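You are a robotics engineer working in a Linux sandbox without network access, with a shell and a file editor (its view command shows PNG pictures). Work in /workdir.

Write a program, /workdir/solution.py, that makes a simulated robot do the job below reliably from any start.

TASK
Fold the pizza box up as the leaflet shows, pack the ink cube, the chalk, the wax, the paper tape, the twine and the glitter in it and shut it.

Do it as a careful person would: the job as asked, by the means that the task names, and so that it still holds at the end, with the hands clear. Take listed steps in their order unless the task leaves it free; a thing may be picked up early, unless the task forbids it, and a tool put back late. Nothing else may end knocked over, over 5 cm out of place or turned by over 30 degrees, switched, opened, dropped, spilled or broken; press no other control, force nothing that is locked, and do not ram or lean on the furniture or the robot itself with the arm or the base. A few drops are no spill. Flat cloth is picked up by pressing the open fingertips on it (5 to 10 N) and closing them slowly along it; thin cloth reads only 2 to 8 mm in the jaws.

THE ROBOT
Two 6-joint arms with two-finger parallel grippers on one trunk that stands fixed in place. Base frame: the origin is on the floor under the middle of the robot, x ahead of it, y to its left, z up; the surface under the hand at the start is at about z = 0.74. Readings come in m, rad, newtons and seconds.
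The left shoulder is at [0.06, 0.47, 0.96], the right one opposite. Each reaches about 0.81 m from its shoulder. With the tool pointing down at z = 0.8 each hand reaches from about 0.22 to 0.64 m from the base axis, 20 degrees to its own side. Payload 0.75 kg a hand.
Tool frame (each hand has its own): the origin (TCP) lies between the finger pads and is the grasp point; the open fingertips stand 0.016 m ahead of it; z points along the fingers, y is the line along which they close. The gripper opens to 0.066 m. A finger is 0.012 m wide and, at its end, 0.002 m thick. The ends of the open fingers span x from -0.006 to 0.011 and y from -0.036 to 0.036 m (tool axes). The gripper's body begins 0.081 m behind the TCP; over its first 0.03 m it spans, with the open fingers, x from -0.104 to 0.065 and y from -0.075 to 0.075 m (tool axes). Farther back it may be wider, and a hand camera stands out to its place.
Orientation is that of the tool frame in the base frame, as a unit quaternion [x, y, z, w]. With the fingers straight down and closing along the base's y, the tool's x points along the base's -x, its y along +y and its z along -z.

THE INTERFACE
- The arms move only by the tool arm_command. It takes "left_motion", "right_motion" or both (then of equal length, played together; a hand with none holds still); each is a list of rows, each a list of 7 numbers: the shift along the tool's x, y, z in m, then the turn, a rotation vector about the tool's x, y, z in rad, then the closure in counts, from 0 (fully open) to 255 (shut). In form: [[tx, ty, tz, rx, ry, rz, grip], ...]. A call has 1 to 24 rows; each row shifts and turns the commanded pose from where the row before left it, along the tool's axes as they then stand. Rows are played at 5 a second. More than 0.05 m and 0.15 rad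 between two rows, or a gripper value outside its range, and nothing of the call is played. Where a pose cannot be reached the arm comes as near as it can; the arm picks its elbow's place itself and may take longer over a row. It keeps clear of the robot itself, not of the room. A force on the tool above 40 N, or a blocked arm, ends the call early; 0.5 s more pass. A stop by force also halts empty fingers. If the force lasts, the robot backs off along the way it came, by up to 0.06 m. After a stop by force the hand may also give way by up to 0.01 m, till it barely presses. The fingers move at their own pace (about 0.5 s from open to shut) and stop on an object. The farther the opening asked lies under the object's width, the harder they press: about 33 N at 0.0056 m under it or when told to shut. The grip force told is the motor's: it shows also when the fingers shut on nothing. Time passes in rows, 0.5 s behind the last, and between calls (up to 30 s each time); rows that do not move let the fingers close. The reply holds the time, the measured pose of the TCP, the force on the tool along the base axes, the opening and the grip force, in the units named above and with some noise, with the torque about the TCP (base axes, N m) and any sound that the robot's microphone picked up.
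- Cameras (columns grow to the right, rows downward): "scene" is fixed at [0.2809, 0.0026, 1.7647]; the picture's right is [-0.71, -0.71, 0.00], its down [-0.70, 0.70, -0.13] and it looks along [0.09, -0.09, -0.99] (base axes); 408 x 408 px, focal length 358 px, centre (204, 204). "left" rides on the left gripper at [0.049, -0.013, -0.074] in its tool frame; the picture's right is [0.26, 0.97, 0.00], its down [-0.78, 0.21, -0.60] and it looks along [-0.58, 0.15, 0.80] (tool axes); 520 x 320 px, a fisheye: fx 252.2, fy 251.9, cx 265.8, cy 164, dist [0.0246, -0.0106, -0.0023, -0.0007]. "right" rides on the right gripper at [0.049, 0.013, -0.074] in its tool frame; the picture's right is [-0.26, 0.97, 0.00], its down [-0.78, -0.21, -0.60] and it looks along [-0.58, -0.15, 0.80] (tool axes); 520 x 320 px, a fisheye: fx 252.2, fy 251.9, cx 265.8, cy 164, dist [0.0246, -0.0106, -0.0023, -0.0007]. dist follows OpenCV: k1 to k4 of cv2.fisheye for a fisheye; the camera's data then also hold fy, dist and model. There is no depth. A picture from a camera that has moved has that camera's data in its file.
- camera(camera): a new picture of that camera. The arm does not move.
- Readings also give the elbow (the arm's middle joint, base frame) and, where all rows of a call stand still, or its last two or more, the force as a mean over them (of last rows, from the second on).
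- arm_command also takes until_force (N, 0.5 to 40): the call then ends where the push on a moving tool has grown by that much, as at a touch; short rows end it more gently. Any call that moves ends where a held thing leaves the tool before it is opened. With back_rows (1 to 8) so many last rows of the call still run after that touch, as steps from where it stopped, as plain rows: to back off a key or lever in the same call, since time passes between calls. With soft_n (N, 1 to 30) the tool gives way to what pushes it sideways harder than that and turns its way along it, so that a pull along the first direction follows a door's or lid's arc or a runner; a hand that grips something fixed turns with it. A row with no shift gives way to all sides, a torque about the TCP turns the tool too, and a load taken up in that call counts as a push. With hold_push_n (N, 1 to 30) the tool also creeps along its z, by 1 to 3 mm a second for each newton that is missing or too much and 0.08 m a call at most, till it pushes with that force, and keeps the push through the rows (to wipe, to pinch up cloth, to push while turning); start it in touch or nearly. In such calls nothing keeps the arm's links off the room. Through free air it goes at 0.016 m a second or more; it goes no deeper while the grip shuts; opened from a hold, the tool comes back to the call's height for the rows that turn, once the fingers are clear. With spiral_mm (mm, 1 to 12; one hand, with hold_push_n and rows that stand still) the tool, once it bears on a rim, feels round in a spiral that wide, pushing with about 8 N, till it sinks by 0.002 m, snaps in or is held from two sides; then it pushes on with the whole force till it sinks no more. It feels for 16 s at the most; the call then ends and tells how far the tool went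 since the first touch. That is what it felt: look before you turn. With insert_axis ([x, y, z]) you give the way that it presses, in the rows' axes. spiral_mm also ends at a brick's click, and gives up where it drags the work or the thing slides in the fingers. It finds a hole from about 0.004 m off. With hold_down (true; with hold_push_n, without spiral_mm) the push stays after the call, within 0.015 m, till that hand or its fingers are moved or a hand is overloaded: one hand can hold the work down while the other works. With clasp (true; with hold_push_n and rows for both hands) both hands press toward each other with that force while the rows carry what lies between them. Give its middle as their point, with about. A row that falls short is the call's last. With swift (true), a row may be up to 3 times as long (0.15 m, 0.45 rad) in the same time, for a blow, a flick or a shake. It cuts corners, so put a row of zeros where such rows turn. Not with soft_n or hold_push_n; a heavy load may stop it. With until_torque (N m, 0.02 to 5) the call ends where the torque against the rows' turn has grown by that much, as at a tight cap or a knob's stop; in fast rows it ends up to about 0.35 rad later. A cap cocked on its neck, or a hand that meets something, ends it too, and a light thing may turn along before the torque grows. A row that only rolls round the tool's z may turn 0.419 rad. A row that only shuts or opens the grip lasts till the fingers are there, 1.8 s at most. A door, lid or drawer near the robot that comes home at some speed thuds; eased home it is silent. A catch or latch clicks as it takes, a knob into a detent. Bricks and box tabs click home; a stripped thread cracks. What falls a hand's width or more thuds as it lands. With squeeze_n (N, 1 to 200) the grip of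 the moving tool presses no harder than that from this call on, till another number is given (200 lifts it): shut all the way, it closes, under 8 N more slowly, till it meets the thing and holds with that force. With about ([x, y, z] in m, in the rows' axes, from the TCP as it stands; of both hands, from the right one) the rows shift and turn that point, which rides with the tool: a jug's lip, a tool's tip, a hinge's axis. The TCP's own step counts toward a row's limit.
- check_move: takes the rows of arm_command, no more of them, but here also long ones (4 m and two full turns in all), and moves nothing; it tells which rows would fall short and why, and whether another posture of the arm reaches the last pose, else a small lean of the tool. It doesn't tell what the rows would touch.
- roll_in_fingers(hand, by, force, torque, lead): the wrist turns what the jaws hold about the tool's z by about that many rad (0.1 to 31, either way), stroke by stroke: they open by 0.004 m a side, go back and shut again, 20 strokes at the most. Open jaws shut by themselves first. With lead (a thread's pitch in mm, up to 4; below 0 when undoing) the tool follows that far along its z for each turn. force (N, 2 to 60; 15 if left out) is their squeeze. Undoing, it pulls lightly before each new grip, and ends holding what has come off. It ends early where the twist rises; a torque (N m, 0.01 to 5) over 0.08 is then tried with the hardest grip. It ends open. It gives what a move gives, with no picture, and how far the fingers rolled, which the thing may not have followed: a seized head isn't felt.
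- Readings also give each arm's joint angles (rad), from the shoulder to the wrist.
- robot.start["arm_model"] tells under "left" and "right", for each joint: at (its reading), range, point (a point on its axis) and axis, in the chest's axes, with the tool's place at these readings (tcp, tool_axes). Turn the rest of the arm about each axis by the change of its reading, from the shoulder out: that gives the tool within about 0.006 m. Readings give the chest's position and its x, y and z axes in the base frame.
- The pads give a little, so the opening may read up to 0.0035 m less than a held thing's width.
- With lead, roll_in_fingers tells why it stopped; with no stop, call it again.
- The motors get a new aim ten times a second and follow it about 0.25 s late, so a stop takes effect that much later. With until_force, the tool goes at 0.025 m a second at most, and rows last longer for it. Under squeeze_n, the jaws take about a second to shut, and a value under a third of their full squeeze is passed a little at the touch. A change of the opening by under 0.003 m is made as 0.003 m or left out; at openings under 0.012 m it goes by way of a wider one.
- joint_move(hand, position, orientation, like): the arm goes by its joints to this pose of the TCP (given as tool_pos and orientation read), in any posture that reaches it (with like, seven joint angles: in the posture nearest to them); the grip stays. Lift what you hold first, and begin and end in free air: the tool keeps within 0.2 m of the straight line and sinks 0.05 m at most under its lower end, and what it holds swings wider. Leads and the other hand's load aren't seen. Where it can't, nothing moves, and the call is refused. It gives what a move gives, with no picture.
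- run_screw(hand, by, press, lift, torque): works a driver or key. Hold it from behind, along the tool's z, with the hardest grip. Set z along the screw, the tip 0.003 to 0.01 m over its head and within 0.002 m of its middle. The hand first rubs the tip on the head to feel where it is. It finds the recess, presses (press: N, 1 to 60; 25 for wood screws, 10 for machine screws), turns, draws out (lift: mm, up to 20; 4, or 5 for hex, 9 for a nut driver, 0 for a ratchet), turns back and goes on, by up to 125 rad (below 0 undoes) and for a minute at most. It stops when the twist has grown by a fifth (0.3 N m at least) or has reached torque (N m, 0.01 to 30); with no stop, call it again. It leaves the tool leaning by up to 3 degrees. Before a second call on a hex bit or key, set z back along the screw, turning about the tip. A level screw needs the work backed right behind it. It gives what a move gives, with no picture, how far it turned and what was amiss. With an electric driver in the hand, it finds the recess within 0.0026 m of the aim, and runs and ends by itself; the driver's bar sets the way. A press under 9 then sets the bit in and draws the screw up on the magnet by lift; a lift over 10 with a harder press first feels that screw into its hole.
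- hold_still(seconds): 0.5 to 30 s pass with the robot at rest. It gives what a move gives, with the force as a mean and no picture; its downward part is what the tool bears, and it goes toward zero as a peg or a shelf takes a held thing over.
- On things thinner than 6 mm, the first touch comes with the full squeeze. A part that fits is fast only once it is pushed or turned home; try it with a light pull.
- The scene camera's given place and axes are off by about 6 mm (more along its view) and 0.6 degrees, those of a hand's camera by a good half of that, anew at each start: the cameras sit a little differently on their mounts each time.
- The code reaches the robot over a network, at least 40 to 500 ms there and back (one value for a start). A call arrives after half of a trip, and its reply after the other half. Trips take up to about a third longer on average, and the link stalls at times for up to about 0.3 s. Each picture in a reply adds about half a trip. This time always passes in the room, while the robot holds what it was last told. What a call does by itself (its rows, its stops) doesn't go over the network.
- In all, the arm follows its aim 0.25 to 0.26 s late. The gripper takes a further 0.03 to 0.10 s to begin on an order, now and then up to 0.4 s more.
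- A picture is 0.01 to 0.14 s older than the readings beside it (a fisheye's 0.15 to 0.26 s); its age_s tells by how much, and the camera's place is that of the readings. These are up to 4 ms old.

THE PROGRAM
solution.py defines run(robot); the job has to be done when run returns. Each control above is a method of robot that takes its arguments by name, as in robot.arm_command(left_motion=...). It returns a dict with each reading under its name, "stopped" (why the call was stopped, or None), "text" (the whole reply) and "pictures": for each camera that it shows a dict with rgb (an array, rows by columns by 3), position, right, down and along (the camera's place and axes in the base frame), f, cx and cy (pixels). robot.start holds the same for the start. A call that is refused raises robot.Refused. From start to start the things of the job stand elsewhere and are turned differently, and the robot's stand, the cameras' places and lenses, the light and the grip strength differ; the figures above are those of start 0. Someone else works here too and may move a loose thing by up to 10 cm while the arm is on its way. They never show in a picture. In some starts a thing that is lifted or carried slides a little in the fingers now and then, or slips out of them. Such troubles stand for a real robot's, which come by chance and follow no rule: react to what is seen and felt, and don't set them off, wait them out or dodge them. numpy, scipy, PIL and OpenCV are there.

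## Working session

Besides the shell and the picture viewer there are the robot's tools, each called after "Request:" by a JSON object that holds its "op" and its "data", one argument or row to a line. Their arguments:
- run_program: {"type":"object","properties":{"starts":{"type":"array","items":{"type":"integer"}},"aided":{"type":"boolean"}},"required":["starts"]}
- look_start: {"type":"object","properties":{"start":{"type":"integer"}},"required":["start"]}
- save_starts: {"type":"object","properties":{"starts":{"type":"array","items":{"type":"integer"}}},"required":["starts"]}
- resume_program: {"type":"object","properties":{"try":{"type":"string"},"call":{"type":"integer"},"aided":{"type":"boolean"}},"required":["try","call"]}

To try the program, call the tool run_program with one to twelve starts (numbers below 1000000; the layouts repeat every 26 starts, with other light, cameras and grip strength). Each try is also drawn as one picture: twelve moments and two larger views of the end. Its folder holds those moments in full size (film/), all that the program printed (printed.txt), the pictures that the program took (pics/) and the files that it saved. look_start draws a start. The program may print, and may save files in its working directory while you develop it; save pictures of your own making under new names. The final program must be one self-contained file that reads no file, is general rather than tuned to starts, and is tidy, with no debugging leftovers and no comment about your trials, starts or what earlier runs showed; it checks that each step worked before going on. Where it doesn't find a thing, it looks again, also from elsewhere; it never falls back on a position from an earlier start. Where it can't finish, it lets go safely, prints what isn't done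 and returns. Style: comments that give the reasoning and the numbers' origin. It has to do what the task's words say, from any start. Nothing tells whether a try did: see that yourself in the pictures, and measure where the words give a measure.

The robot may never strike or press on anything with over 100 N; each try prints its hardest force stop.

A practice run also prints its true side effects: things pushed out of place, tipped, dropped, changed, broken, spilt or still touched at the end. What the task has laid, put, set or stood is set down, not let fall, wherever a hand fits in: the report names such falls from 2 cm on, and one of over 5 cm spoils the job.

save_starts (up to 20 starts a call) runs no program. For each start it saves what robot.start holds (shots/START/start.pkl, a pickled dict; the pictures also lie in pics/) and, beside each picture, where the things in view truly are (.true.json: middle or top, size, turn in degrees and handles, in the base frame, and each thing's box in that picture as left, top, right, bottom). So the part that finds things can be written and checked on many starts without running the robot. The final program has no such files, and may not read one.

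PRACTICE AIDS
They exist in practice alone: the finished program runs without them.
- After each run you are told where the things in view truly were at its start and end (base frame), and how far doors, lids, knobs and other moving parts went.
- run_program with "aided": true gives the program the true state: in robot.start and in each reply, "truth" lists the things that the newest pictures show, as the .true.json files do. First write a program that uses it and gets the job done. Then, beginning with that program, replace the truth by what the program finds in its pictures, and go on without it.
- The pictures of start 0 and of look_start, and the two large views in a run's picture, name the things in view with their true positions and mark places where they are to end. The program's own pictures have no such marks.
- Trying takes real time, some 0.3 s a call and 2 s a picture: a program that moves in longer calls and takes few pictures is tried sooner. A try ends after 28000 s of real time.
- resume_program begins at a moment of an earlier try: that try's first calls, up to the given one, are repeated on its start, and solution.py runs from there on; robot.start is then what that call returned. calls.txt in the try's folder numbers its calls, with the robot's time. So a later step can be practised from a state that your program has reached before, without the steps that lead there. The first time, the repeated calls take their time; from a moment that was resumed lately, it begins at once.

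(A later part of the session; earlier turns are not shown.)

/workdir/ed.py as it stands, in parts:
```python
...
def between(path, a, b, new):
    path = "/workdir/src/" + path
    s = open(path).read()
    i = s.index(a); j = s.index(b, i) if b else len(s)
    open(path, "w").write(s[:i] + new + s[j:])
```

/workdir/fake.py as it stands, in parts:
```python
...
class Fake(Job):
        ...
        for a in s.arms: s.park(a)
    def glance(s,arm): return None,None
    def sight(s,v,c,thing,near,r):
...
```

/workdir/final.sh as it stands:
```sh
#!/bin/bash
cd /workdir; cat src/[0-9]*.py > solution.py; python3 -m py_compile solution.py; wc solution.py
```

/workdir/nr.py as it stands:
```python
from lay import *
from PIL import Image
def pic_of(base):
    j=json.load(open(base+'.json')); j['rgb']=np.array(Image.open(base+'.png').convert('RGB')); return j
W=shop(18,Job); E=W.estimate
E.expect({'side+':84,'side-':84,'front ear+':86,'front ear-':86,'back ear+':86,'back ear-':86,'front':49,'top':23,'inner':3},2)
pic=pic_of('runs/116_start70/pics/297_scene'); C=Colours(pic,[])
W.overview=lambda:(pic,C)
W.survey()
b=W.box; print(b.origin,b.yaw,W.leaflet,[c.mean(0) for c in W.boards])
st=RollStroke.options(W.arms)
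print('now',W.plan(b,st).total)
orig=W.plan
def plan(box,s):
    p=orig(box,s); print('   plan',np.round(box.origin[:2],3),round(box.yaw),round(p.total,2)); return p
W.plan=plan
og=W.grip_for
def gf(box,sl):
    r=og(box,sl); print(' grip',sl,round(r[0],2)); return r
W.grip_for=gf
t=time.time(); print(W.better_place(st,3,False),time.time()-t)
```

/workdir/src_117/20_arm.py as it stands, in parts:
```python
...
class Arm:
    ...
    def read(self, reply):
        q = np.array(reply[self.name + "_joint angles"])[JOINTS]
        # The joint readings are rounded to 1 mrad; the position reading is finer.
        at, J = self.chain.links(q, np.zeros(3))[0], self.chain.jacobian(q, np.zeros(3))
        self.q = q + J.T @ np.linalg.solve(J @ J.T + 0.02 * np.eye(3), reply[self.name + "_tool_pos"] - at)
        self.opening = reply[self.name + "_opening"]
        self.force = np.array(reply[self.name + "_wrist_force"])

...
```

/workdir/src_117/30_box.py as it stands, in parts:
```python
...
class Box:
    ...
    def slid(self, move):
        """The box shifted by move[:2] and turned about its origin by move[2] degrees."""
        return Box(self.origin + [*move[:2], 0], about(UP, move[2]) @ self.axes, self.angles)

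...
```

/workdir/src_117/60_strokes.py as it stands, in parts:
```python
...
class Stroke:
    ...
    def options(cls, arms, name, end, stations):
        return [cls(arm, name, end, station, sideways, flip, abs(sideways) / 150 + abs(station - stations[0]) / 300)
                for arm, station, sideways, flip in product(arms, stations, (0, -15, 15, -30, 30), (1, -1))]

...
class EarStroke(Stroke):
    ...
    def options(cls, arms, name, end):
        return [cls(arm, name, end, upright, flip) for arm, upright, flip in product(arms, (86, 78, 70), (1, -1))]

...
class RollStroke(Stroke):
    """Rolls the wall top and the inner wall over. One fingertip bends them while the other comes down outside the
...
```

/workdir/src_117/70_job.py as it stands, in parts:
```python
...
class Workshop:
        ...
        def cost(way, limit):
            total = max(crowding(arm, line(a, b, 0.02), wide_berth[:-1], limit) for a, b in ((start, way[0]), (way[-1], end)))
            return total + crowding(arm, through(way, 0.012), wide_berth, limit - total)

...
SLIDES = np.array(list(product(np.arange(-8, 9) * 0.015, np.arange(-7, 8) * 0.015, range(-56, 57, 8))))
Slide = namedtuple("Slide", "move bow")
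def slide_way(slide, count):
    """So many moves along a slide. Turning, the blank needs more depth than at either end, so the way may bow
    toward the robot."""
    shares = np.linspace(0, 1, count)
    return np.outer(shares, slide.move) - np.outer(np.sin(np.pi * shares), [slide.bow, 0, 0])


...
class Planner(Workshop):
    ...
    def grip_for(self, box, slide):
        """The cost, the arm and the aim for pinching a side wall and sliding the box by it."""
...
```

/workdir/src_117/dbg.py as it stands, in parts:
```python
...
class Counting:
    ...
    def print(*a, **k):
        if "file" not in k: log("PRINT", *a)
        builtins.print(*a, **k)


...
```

```bash
cd /workdir; export OMP_NUM_THREADS=1 OPENBLAS_NUM_THREADS=1; cat > nr2.py <<'E'
exec(open('nr.py').read().split("st=RollStroke")[0])
np.set_printoptions(precision=3,suppress=True)
print(b.origin, b.angles)
st=RollStroke.options(W.arms)
gaps=W.gaps(b,SLIDES); least=min(0.003,W.gaps(b,np.zeros((1,3)))[0]-0.002); print('least',least,(gaps>least).sum())
mv=SLIDES[gaps>least]
for yaw in sorted(set(mv[:,2])):
    m=mv[mv[:,2]==yaw]; print(yaw,len(m),'x',(b.origin[0]+m[:,0]).min().round(3),(b.origin[0]+m[:,0]).max().round(3),'y',(b.origin[1]+m[:,1]).min().round(3),(b.origin[1]+m[:,1]).max().round(3))
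for yaw in (48,40,32,24,16,0):
  for m in mv[mv[:,2]==yaw]:
    if m[0]>=mv[mv[:,2]==yaw][:,0].max()-0.016:
        bb=b.slid(m); p=W.plan(bb,st); print(bb.origin[:2],round(bb.yaw),round(p.total,2), [round(float(W.gaps(b,slide_way(Slide(m,bow),12)).min()),3) for bow in (0,0.015,0.03,0.045)])
E
timeout 550 python3 nr2.py
```

```text
[ 0.3 -0.1  0.7] -47.768244350694225 [array([ 0.6, -0.4,  0.7]), array([0.6, 0.1, 0.7])] [array([ 0.4, -0.4,  0.7]), array([0.5, 0.1, 0.7])]
[ 0.342 -0.071  0.741] {'front': np.float64(49.48330131821111), 'top': np.float64(23.531025676924973), 'inner': np.float64(3.517182360503076), 'back': np.float64(0.011121602134168775), 'lid': np.float64(0.006817093491242529), 'flap': np.float64(-0.024628212427569376), 'side+': np.float64(84.48704276936577), 'front ear+': np.float64(86.28193845050649), 'back ear+': np.float64(86.07067519411352), 'wing+': np.float64(-0.01856497925639975), 'side-': np.float64(85.93753551828888), 'front ear-': np.float64(86.13704168036034), 'back ear-': np.float64(86.0173321316045), 'wing-': np.float64(0.0034905339738098206)}
least 0.003 468
-56.0 26 x 0.312 0.462 y -0.071 -0.026
-48.0 32 x 0.297 0.462 y -0.071 -0.026
-40.0 34 x 0.282 0.462 y -0.071 -0.026
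-32.0 27 x 0.297 0.462 y -0.071 -0.041
-24.0 16 x 0.312 0.462 y -0.071 -0.056
-16.0 23 x 0.312 0.447 y -0.086 -0.041
-8.0 23 x 0.327 0.417 y -0.101 -0.041
0.0 24 x 0.327 0.402 y -0.116 -0.041
8.0 29 x 0.327 0.387 y -0.131 -0.026
16.0 31 x 0.327 0.372 y -0.146 -0.026
24.0 36 x 0.327 0.372 y -0.161 -0.026
32.0 33 x 0.327 0.357 y -0.176 -0.026
40.0 44 x 0.312 0.357 y -0.176 -0.026
48.0 58 x 0.297 0.372 y -0.176 -0.041
56.0 32 x 0.312 0.357 y -0.176 -0.071
[ 0.357 -0.176] 0 3.0 [0.016, 0.016, 0.002, -0.012]
[ 0.357 -0.161] 0 3.0 [0.016, 0.016, 0.002, -0.012]
[ 0.357 -0.146] 0 3.0 [0.016, 0.016, 0.002, -0.012]
[ 0.357 -0.131] 0 3.0 [0.016, 0.016, 0.002, -0.012]
[ 0.357 -0.116] 0 3.0 [0.015, 0.016, 0.002, -0.012]
[ 0.357 -0.101] 0 3.0 [0.015, 0.016, 0.002, -0.012]
[ 0.357 -0.086] 0 3.0 [0.016, 0.016, 0.002, -0.012]
[ 0.357 -0.071] 0 3.0 [0.015, 0.016, 0.002, -0.012]
[ 0.357 -0.056] 0 3.0 [0.016, 0.016, 0.002, -0.012]
[ 0.357 -0.041] 0 2.74 [0.005, 0.005, 0.002, -0.012]
[ 0.372 -0.176] 0 3.0 [0.004, 0.005, 0.005, -0.006]
[ 0.372 -0.161] 0 2.88 [0.004, 0.005, 0.005, -0.006]
[ 0.372 -0.146] 0 2.43 [0.004, 0.005, 0.005, -0.006]
[ 0.372 -0.131] 0 2.35 [0.004, 0.004, 0.004, -0.006]
[ 0.372 -0.116] 0 1.91 [0.003, 0.004, 0.004, -0.006]
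[ 0.372 -0.101] 0 1.78 [0.003, 0.004, 0.004, -0.006]
[ 0.372 -0.086] 0 2.62 [0.003, 0.004, 0.004, -0.006]
[ 0.372 -0.071] 0 3.0 [0.002, 0.004, 0.004, -0.006]
[ 0.372 -0.056] 0 2.96 [0.003, 0.003, 0.003, -0.006]
[ 0.342 -0.176] -8 3.0 [0.023, 0.01, -0.005, -0.02]
[ 0.342 -0.161] -8 3.0 [0.023, 0.01, -0.005, -0.02]
[ 0.342 -0.146] -8 3.0 [0.023, 0.01, -0.005, -0.02]
[ 0.342 -0.131] -8 3.0 [0.023, 0.01, -0.005, -0.02]
[ 0.342 -0.116] -8 3.0 [0.023, 0.01, -0.005, -0.02]
[ 0.342 -0.101] -8 3.0 [0.023, 0.01, -0.005, -0.02]
[ 0.342 -0.086] -8 3.0 [0.023, 0.01, -0.005, -0.02]
[ 0.342 -0.071] -8 3.0 [0.023, 0.01, -0.005, -0.02]
[ 0.342 -0.056] -8 3.0 [0.023, 0.01, -0.005, -0.02]
[ 0.342 -0.041] -8 3.0 [0.023, 0.01, -0.005, -0.02]
[ 0.342 -0.026] -8 3.0 [0.011, 0.01, -0.005, -0.02]
[ 0.357 -0.176] -8 3.0 [0.014, 0.014, 0.002, -0.013]
[ 0.357 -0.161] -8 3.0 [0.014, 0.015, 0.002, -0.013]
[ 0.357 -0.146] -8 3.0 [0.014, 0.014, 0.002, -0.013]
[ 0.357 -0.131] -8 2.88 [0.014, 0.014, 0.002, -0.013]
[ 0.357 -0.116] -8 2.7 [0.013, 0.014, 0.002, -0.013]
[ 0.357 -0.101] -8 3.0 [0.013, 0.013, 0.002, -0.013]
[ 0.357 -0.086] -8 3.0 [0.012, 0.015, 0.002, -0.013]
[ 0.357 -0.071] -8 3.0 [0.013, 0.013, 0.002, -0.013]
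[ 0.357 -0.056] -8 3.0 [0.011, 0.011, 0.002, -0.013]
[ 0.357 -0.041] -8 3.0 [0.014, 0.014, 0.002, -0.013]
[ 0.357 -0.026] -8 3.0 [0.009, 0.009, 0.002, -0.013]
[ 0.342 -0.176] -16 3.0 [0.021, 0.009, -0.006, -0.021]
[ 0.342 -0.161] -16 3.0 [0.023, 0.009, -0.006, -0.021]
[ 0.342 -0.146] -16 3.0 [0.023, 0.009, -0.006, -0.021]
[ 0.342 -0.131] -16 3.0 [0.023, 0.009, -0.006, -0.021]
[ 0.342 -0.116] -16 3.0 [0.023, 0.009, -0.006, -0.021]
[ 0.342 -0.101] -16 3.0 [0.023, 0.009, -0.006, -0.021]
[ 0.342 -0.086] -16 3.0 [0.023, 0.009, -0.006, -0.021]
[ 0.342 -0.071] -16 3.0 [0.023, 0.009, -0.006, -0.021]
[ 0.342 -0.056] -16 3.0 [0.023, 0.009, -0.006, -0.021]
[ 0.342 -0.041] -16 3.0 [0.023, 0.009, -0.006, -0.021]
[ 0.342 -0.026] -16 3.0 [0.011, 0.009, -0.006, -0.021]
[ 0.357 -0.176] -16 3.0 [0.015, 0.015, 0.001, -0.014]
[ 0.357 -0.161] -16 3.0 [0.012, 0.012, 0.001, -0.014]
[ 0.357 -0.146] -16 3.0 [0.015, 0.015, 0.001, -0.014]
[ 0.357 -0.131] -16 3.0 [0.013, 0.013, 0.001, -0.014]
[ 0.357 -0.116] -16 3.0 [0.013, 0.013, 0.001, -0.014]
[ 0.357 -0.101] -16 3.0 [0.013, 0.014, 0.001, -0.014]
[ 0.357 -0.086] -16 3.0 [0.012, 0.012, 0.001, -0.014]
[ 0.357 -0.071] -16 3.0 [0.014, 0.014, 0.001, -0.014]
[ 0.357 -0.056] -16 3.0 [0.013, 0.013, 0.001, -0.014]
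[ 0.357 -0.041] -16 3.0 [0.01, 0.01, 0.001, -0.014]
[ 0.357 -0.026] -16 3.0 [0.006, 0.006, 0.001, -0.014]
[ 0.357 -0.161] -24 3.0 [0.014, 0.014, 0.0, -0.015]
[ 0.357 -0.146] -24 3.0 [0.017, 0.015, 0.0, -0.015]
[ 0.357 -0.131] -24 3.0 [0.019, 0.015, 0.0, -0.015]
[ 0.357 -0.116] -24 3.0 [0.017, 0.015, 0.0, -0.015]
[ 0.357 -0.101] -24 3.0 [0.017, 0.015, 0.0, -0.015]
[ 0.357 -0.086] -24 3.0 [0.019, 0.015, 0.0, -0.015]
[ 0.357 -0.071] -24 3.0 [0.015, 0.015, 0.0, -0.015]
[ 0.357 -0.056] -24 3.0 [0.017, 0.015, 0.0, -0.015]
[ 0.357 -0.041] -24 3.0 [0.016, 0.015, 0.0, -0.015]
[ 0.372 -0.161] -24 3.0 [0.006, 0.006, 0.006, -0.008]
[ 0.372 -0.131] -24 3.0 [0.005, 0.005, 0.005, -0.008]
[ 0.372 -0.116] -24 3.0 [0.004, 0.004, 0.004, -0.008]
[ 0.372 -0.101] -24 1.86 [0.003, 0.003, 0.003, -0.008]
[ 0.372 -0.086] -24 1.39 [0.005, 0.005, 0.005, -0.008]
[ 0.372 -0.056] -24 1.51 [0.004, 0.004, 0.004, -0.008]
[ 0.372 -0.041] -24 1.96 [0.004, 0.004, 0.004, -0.008]
[ 0.357 -0.146] -32 3.0 [0.005, 0.005, 0.0, -0.014]
[ 0.357 -0.131] -32 3.0 [0.02, 0.015, 0.0, -0.014]
[ 0.357 -0.116] -32 3.0 [0.025, 0.015, 0.0, -0.014]
[ 0.357 -0.101] -32 3.0 [0.025, 0.015, 0.0, -0.014]
[ 0.357 -0.086] -32 3.0 [0.025, 0.015, 0.0, -0.014]
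[ 0.357 -0.071] -32 3.0 [0.025, 0.015, 0.0, -0.014]
[ 0.357 -0.056] -32 3.0 [0.022, 0.015, 0.0, -0.014]
[ 0.357 -0.041] -32 3.0 [0.009, 0.009, 0.0, -0.014]
[ 0.372 -0.146] -32 3.0 [0.008, 0.008, 0.007, -0.008]
[ 0.372 -0.131] -32 3.0 [0.012, 0.012, 0.007, -0.008]
[ 0.372 -0.116] -32 3.0 [0.014, 0.014, 0.007, -0.008]
[ 0.372 -0.101] -32 3.0 [0.013, 0.013, 0.007, -0.008]
[ 0.372 -0.086] -32 2.59 [0.012, 0.012, 0.007, -0.008]
[ 0.372 -0.071] -32 1.9 [0.014, 0.014, 0.007, -0.008]
[ 0.372 -0.056] -32 1.63 [0.011, 0.011, 0.007, -0.008]
[ 0.387 -0.101] -48 3.0 [0.017, 0.017, 0.014, 0.001]
[ 0.387 -0.086] -48 3.0 [0.021, 0.025, 0.014, 0.001]
[ 0.387 -0.071] -48 3.0 [0.016, 0.016, 0.014, 0.001]
[ 0.387 -0.056] -48 3.0 [0.003, 0.003, 0.003, 0.001]
[ 0.402 -0.116] -48 3.0 [0.005, 0.005, 0.005, 0.005]
[ 0.402 -0.101] -48 3.0 [0.014, 0.014, 0.014, 0.006]
[ 0.402 -0.086] -48 3.0 [0.013, 0.013, 0.013, 0.006]
[ 0.402 -0.071] -48 3.0 [0.014, 0.014, 0.014, 0.006]
```

```bash
cd /workdir; cat src/85_pack.py
```

```text
# ---------------------------------------------------------------- packing

# Six places on the floor (mm) that leave a finger's room between the things and to the walls.
SLOTS = list(product((-22, 34), (-50, 0, 50)))
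Errand = namedtuple("Errand", "arm grasp via place slot")


def grasps(thing, seen):
    """Ways (price, aim) to take a thing by its sides. The tool leans only about the line of the jaws, so that the pads
    lie flat on it. The tips stay 3 mm over what it stands on, and the jaws leave it 4 mm a side."""
    if thing.width:
        jaws = [(seen.yaw + a, thing.width if a % 180 else thing.length) for a in range(0, 360, 90)]
    else:
        jaws = [(a, thing.length) for a in range(0, 360, 30)]
    options = []
    for (yaw, size), lean in product(jaws, (0, -15, 15, -30, 30)):
        R = about(toward(yaw), lean) @ attitude(0, 0, yaw - 90)
        depth = (thing.height / 2 - 3) * MM - TIP_HALF * abs(R[2, 0])
        tip = seen.foot + UP * thing.height / 2 * MM - R[:, 2] * depth / R[2, 2]
        options.append((abs(lean) / 150 + (size - (thing.width or size)) / 40, Aim(tip, R, (size + 8) * MM)))
    return options


class Packer(Folder):

    SURE = 0.72                          # in a hand's picture true sightings score 0.8 (in glare 0.65), false ones 0.6
    CARRY = 0.048                        # a thing's underside over the table: 7 mm over the side walls, and no more

    def make_room(self):
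        """Midway between the arms, where they can shut the box, they can also fill it. It is best slid while empty."""
        self.let_go()
        with suppress(NoRoom):
            self.arrange(self.lid_strokes(), centred=True)

    def on_ground(self, point):
        """The point on the table, a board or the box's floor that lies under this one."""
        on_board = any(cv2.pointPolygonTest(np.float32(corners[:, :2]), tuple(point[:2]), False) > 0 for corners in self.boards)
        in_box = depth_in("floor", self.box.local(point)) > 0
        return np.array([*point[:2], TABLE_Z + (CARD if in_box else BOARD[2] if on_board else 0)])

    def sight(self, view, colours, thing, near, radius):
        """Look for a thing around a point in a hand's picture, and tell whether it is there. Right at the point less
        evidence will do."""
        taken = [seen.foot for other, seen in self.things.items() if other is not thing and seen.score > 0]
        there, around = (find_thing(view, colours, thing, self.on_ground(near), reach, taken) for reach in (0.015, radius))
        if self.on_ground(around.foot)[2] != around.foot[2]:
            around = find_thing(view, colours, thing, self.on_ground(around.foot), 0.03, taken)
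        seen = max(there._replace(score=there.score + 0.15), around, key=lambda sighting: sighting.score)
        if seen.score > self.SURE:
            self.note(thing, seen)
        return seen.score > self.SURE

    def glance(self, arm):
        picture, colours = self.shoot(arm.name)
        return self.estimate.view(arm.name, picture), colours

    def seek(self, thing):
        """Find a thing from near by: where it was, in the box, on the boards, and all over the table."""
        table = [np.array([x, y, TABLE_Z]) for x in (0.28, 0.48) for y in (0.2, -0.2, 0.38, -0.38)]
        for place in [self.things[thing].foot, self.box.origin] + [corners.mean(0) for corners in self.boards] + table:
            arm = self.nearest_arm(place)
            with suppress(Failed):
                self.turn_to(arm, self.on_ground(place), 0.12)
                if self.sight(*self.glance(arm), thing, place, 0.16):
                    return
        raise Failed("it is not to be found")

    def free_slots(self, thing):
        taken = [self.box.local(seen.foot)[:2] for other, seen in self.things.items() if other is not thing]
        return [slot for slot in SLOTS if all(np.linalg.norm(place - slot) > 40 for place in taken)]

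    def carried(self, grasp, via, place, foot):
        """The corners of the way on which a thing, taken where its underside is at `foot`, gets over its place."""
        start = raised(grasp, TABLE_Z + self.CARRY - foot[2])
        end = raised(place, self.CARRY - CARD)
        return [start] + [Aim(np.r_[point[:2], end.p[2]], end.R, end.width) for point in via] + [end]

    def errands(self, thing, arm, grasp):
        """Ways (price, errand) to bring a thing from this grasp to a free place. Each arm fills its own side first,
        and the one that is nearer to the box leaves the near places to the other."""
        box, seen = self.box, self.things[thing]
        beside = box.at(-10, np.copysign(135, box.local(seen.foot)[1]), 0)
        turns_tried = wrap(box.yaw - seen.yaw, 90) + np.arange(-135, 136, 15)
        for slot, degrees, via in product(self.free_slots(thing), turns_tried, ([], [beside])):
            R = about(UP, degrees)
            place = Aim(box.at(*slot, 3) + R @ (grasp.p - seen.foot), R @ grasp.R, grasp.width)
            askew = abs(wrap(seen.yaw + degrees - box.yaw, 90)) if thing.width else 0
            selfish = (slot[0] < 0) * np.clip(10 * arm.side * box.origin[1], 0, 0.3)
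            yield ((50 - slot[1] * arm.side) / 100 + selfish + abs(degrees) / 600 + askew / 100 + 0.1 * len(via),
                   Errand(arm, grasp, via, place, slot))

    def plan_errand(self, thing):
        """The cost of the roomiest way to bring a thing into the box, and that errand; or None."""
        foot, best = self.things[thing].foot, (2 * NO_ROOM, None)
        walls = [name for name in NAMES if name not in carried_by("back")]
        around = self.clutter(thing) + [Obstacle(self.box.standing(walls), 0.006, -0.001),
                                        Obstacle(self.box.standing(carried_by("back")), 0.025, 0.004)]

        def cost(errand, limit):
            way = through(self.carried(errand.grasp, errand.via, errand.place, foot), 0.04)
            return crowding(errand.arm, [errand.grasp] + way + [errand.place], around, limit)

        for arm in self.arms:
            for price, grasp in cheapest(grasps(thing, self.things[thing]),
                                         lambda aim, limit: crowding(arm, [raised(aim, 0.06), aim], around, limit), 10):
                for more, errand in cheapest(self.errands(thing, arm, grasp), cost, 1, min(NO_ROOM, best[0] - price)):
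                    best = (price + more, errand)
        return best

    def make_way(self, thing):
        """Slide the box to where a thing can be brought into it. What is most often in the way is the open lid."""
        box, foot = self.box, self.things[thing].foot
        lid = corners_of(box.standing(carried_by("back")))

        def cost(move):
            with self.estimate.supposing(move):
                return self.plan_errand(thing)[0]

        slide = self.best_slide(lambda moves: -4 * np.linalg.norm(slid(lid, box, moves)[..., :2] - foot[:2], axis=-1).min(1).clip(0, 0.2),
                                cost, 2 * NO_ROOM)
        if slide is None:
            raise NoRoom("no hand can bring it into the box")
        self.slide(slide)

    def hover(self, thing):
        """Bring a hand over a thing, till a last look finds it where the grasp was planned. Gives the errand."""
        for _ in range(5):
            planned, (_, errand) = self.things[thing], self.plan_errand(thing)
            if errand is None:
                self.make_way(thing)
                continue
            self.park(self.hands.other(errand.arm))
            self.travel(errand.arm, backed(errand.grasp, 0.06)._replace(width=OPEN))
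            if not self.sight(*self.glance(errand.arm), thing, planned.foot, 0.12):
                self.seek(thing)
                continue
            seen = self.things[thing]
            turned = wrap(seen.yaw - planned.yaw, 90 if thing.width == thing.length else 180)
            if np.linalg.norm(seen.foot - planned.foot) < 0.012 and abs(turned) < 12:
                R = about(UP, turned)
                return errand._replace(grasp=errand.grasp._replace(p=seen.foot + R @ (errand.grasp.p - planned.foot), R=R @ errand.grasp.R))
        raise Failed("it is never where it was just seen")

    def pick(self, thing, errand):
        hands, arm, grasp = self.hands, errand.arm, errand.grasp
        others = self.obstacles(self.box, but=thing)
        _, (wide,) = roomiest(arm, [(-more * 10, [grasp._replace(width=grasp.width + more)]) for more in (0.02, 0.01, 0)], others, np.inf)
        hands.move(arm, backed(wide, 0.026), step=0.012, rest=1)
        foot = self.things[thing].foot
        last = find_thing(*self.glance(arm), thing, foot, 0.015)
        if last.score < 0.4 or np.linalg.norm(last.foot - foot) > 0.008:
            raise Failed("it is no longer there")
        hands.move(arm, wide, step=0.005, rest=1)
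        if arm.now.p[2] - wide.p[2] > 0.008:
            raise Failed("a finger has landed on it")
        hands.follow({arm: [grasp._replace(width=0.0)]}, rest=5, squeeze_n=12)       # N; the things weigh a few grams
        if abs(arm.opening + 0.009 - grasp.width) > 0.007:
            raise Failed("the fingers did not get it")

    def set_down(self, arm, place):
        """Lower what the hand holds till it stands, whether or not it has slid in the fingers, and let go."""
        touch = raised(place._replace(width=0.0), -0.002)
        self.hands.follow({arm: line(arm.goal, raised(touch, 0.012), 0.012) + line(raised(touch, 0.012), touch, 0.003)}, rest=1)
        self.hands.follow({arm: [touch._replace(width=arm.opening + 0.008)]}, rest=2)
        self.hands.move(arm, backed(arm.goal, 0.02), raised(backed(arm.goal, 0.02), 0.03), step=0.008, squeeze_n=200)
        self.hands.move(arm, raised(arm.goal._replace(width=OPEN), 0.01), rest=2)

    def pack(self, thing):
        self.let_go()
        errand = self.hover(thing)
        hands, arm, box, seen = self.hands, errand.arm, self.box, self.things[thing]
        self.pick(thing, errand)
        way = [aim._replace(width=0.0) for aim in self.carried(errand.grasp, errand.via, errand.place, seen.foot)]
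        held = errand.grasp.p - seen.foot
        try:
            hands.follow({arm: line(arm.goal, way[0], 0.01) + through(way, 0.02)}, rest=1)
            self.estimate.drift(arm)
            self.estimate.loosen(0.002, 1)
            if not self.look(arm):
                raise Failed("the box is not to be made out")
            self.set_down(arm, box.carry([errand.place], self.box)[0])
        except (Failed, hands.robot.Refused):
            if arm.opening > 0.01:
                self.set_down(arm, arm.now._replace(p=self.on_ground(arm.now.p) + UP * held[2]))
            raise
        finally:
            self.note(thing, seen._replace(foot=self.on_ground(arm.now.p), score=0))
        self.estimate.loosen(0.002, 1)
        self.look(arm)
        if not self.sight(*self.glance(arm), thing, self.box.at(*errand.slot, 3), 0.05):
            self.seek(thing)

    def take_stock(self):
        """Before the lid hides them, see that each thing is still where it belongs; one that is not is packed again."""
        arm = self.nearest_arm(self.box.origin)
        self.turn_to(arm, self.box.origin, 0.12)
        self.look(arm)
        view, colours = self.glance(arm)
        for thing in THINGS:
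            if not self.sight(view, colours, thing, self.things[thing].foot, 0.02):
                self.seek(thing)
        for thing in THINGS:
            if not self.packed(thing):
                self.pack(thing)
                raise Failed(f"the {thing.name} had to be put in its place again")
```

```bash
cd /workdir; export OMP_NUM_THREADS=1 OPENBLAS_NUM_THREADS=1; python3 - <<'E'
from ed import *
between('70_job.py','''        best, tried = (now, None), []
''','''        return best[1]

    def slide(self''','''        best, tried = (now, None), []

        def weigh(move):
            slides = (Slide(move, bow) for bow in (0, 0.015, 0.03, 0.045))
            slide = next((slide for slide in slides if self.gaps(box, slide_way(slide, 12)).min() > least), None)
            if slide is None:
                return np.inf, None
            tried.append(move)
            effort = 0.3 + 0.3 * self.grip_for(box, slide)[0]
            return (effort + cost(move) if effort < 1.2 else np.inf), slide

        # Moves that differ well come first. Those between them are weighed only for as long as the room stays scant.
        for apart, enough, most in (([0.02, 0.02, 10], 1.5, 10), (0.001, 2.3, 80)):
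            for move in moves[np.argsort(rough)[:300]]:
                if len(tried) >= (3 if best[0] < enough else most):
                    break
                if not any((np.abs(move - old) < apart).all() for old in tried):
                    best = min(best, weigh(move), key=lambda pair: pair[0])
''')
E
grep -n "def between" -A8 ed.py; sed -n '/def best_slide/,/def slide(/p' src/70_job.py; sed -i 's/^W=shop(18,Job)/W=shop(18,Job); np.set_printoptions(precision=3,suppress=True)/' nr.py; python3 nr.py | grep -v grip
```

```text
6:def between(path, a, b, new):
7-    path = "/workdir/src/" + path
8-    s = open(path).read()
9-    i = s.index(a); j = s.index(b, i) if b else len(s)
10-    open(path, "w").write(s[:i] + new + s[j:])
    def best_slide(self, guess, cost, now):
        """The slide with the least cost(move), if that is under the cost now. guess(moves) ranks many moves roughly."""
        box = self.box
        gaps, least = self.gaps(box, SLIDES), min(0.003, self.gaps(box, np.zeros((1, 3)))[0] - 0.002)
        moves, gaps = SLIDES[gaps > least], gaps[gaps > least]
        # Square and midway between the arms, the box is more likely to suit the steps after this one, too.
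        rough = (guess(moves) + 0.5 * tight((gaps - least) / (0.016 - least)) + np.abs(box.origin[1] + moves[:, 1])
                 + np.abs(box.yaw + moves[:, 2]) / 150 + 0.3 * np.linalg.norm(moves[:, :2], axis=1))
        best, tried = (now, None), []

        def weigh(move):
            slides = (Slide(move, bow) for bow in (0, 0.015, 0.03, 0.045))
            slide = next((slide for slide in slides if self.gaps(box, slide_way(slide, 12)).min() > least), None)
            if slide is None:
                return np.inf, None
            tried.append(move)
            effort = 0.3 + 0.3 * self.grip_for(box, slide)[0]
            return (effort + cost(move) if effort < 1.2 else np.inf), slide

        # Moves that differ well come first. Those between them are weighed only for as long as the room stays scant.
        for apart, enough, most in (([0.02, 0.02, 10], 1.5, 10), (0.001, 2.3, 80)):
            for move in moves[np.argsort(rough)[:300]]:
                if len(tried) >= (3 if best[0] < enough else most):
                    break
                if not any((np.abs(move - old) < apart).all() for old in tried):
                    best = min(best, weigh(move), key=lambda pair: pair[0])
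        return best[1]

    def slide(self, slide):
[ 0.342 -0.071  0.741] -47.768244350694225 [array([ 0.649, -0.371,  0.74 ]), array([0.641, 0.108, 0.74 ])] [array([ 0.45 , -0.399,  0.748]), array([0.48 , 0.12 , 0.748])]
now 3.0
   plan [ 0.402 -0.071] -48 3.0
   plan [ 0.357 -0.056] 0 3.0
   plan [ 0.357 -0.086] 0 3.0
   plan [ 0.402 -0.071] -64 3.0
   plan [ 0.432 -0.071] -64 3.0
   plan [ 0.372 -0.071] -64 3.0
   plan [ 0.372 -0.071] -48 3.0
   plan [ 0.357 -0.116] 0 3.0
   plan [ 0.387 -0.101] -48 3.0
   plan [ 0.357 -0.146] 0 3.0
   plan [ 0.387 -0.071] -48 3.0
   plan [ 0.387 -0.071] -56 3.0
   plan [ 0.402 -0.071] -56 3.0
   plan [ 0.387 -0.086] -48 3.0
   plan [ 0.387 -0.086] -56 3.0
   plan [ 0.402 -0.086] -56 3.0
   plan [ 0.417 -0.071] -56 3.0
   plan [ 0.357 -0.071] 0 3.0
   plan [ 0.402 -0.086] -48 3.0
   plan [ 0.387 -0.071] -40 3.0
   plan [ 0.417 -0.071] -64 3.0
   plan [ 0.387 -0.071] -64 3.0
   plan [ 0.357 -0.101] 0 3.0
   plan [ 0.387 -0.086] -40 3.0
   plan [ 0.417 -0.086] -56 3.0
   plan [ 0.372 -0.071] -56 3.0
   plan [ 0.387 -0.056] -72 3.0
   plan [ 0.357 -0.041] -8 3.0
   plan [ 0.417 -0.056] -72 3.0
   plan [ 0.402 -0.056] -72 3.0
   plan [ 0.432 -0.056] -72 3.0
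   plan [ 0.372 -0.086] -48 3.0
   plan [ 0.372 -0.056] -72 3.0
   plan [ 0.357 -0.131] 0 3.0
   plan [ 0.372 -0.086] -56 3.0
   plan [ 0.357 -0.086] -8 3.0
   plan [ 0.372 -0.071] 0 3.0
   plan [ 0.372 -0.101] 0 1.78
Slide(move=array([ 0.03, -0.03, 48.  ]), bow=0) 37.464919567108154
```

```bash
cd /workdir; export OMP_NUM_THREADS=1 OPENBLAS_NUM_THREADS=1; sed -i 's/^    def glance(s,arm): return None,None/    def glance(s,arm): return None,None\n    def shoot(s,c): return None,None/' fake.py; (timeout 500 python3 fake.py 18 5 > f_a.txt 2>&1 &  timeout 500 python3 fake.py 17 3 > f_b.txt 2>&1; wait); cat f_a.txt f_b.txt; ./final.sh
```

```text
Traceback (most recent call last):
  File "/workdir/fake.py", line 50, in <module>
    left=W.do()
  File "<string>", line 2723, in do
  File "<string>", line 2709, in carry_out
  File "<string>", line 2617, in pack
  File "/workdir/fake.py", line 44, in pick
    s.size=e.grasp.width-0.009; super().pick(thing,e); s.size=0.008
                                ~~~~~~~~~~~~^^^^^^^^^
  File "<string>", line 2595, in pick
  File "<string>", line 893, in find_thing
AttributeError: 'NoneType' object has no attribute 'rgb'
Traceback (most recent call last):
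  File "/workdir/fake.py", line 50, in <module>
    left=W.do()
  File "<string>", line 2723, in do
  File "<string>", line 2709, in carry_out
  File "<string>", line 2617, in pack
  File "/workdir/fake.py", line 44, in pick
    s.size=e.grasp.width-0.009; super().pick(thing,e); s.size=0.008
                                ~~~~~~~~~~~~^^^^^^^^^
  File "<string>", line 2595, in pick
  File "<string>", line 893, in find_thing
AttributeError: 'NoneType' object has no attribute 'rgb'
  2734  18683 148033 solution.py
```

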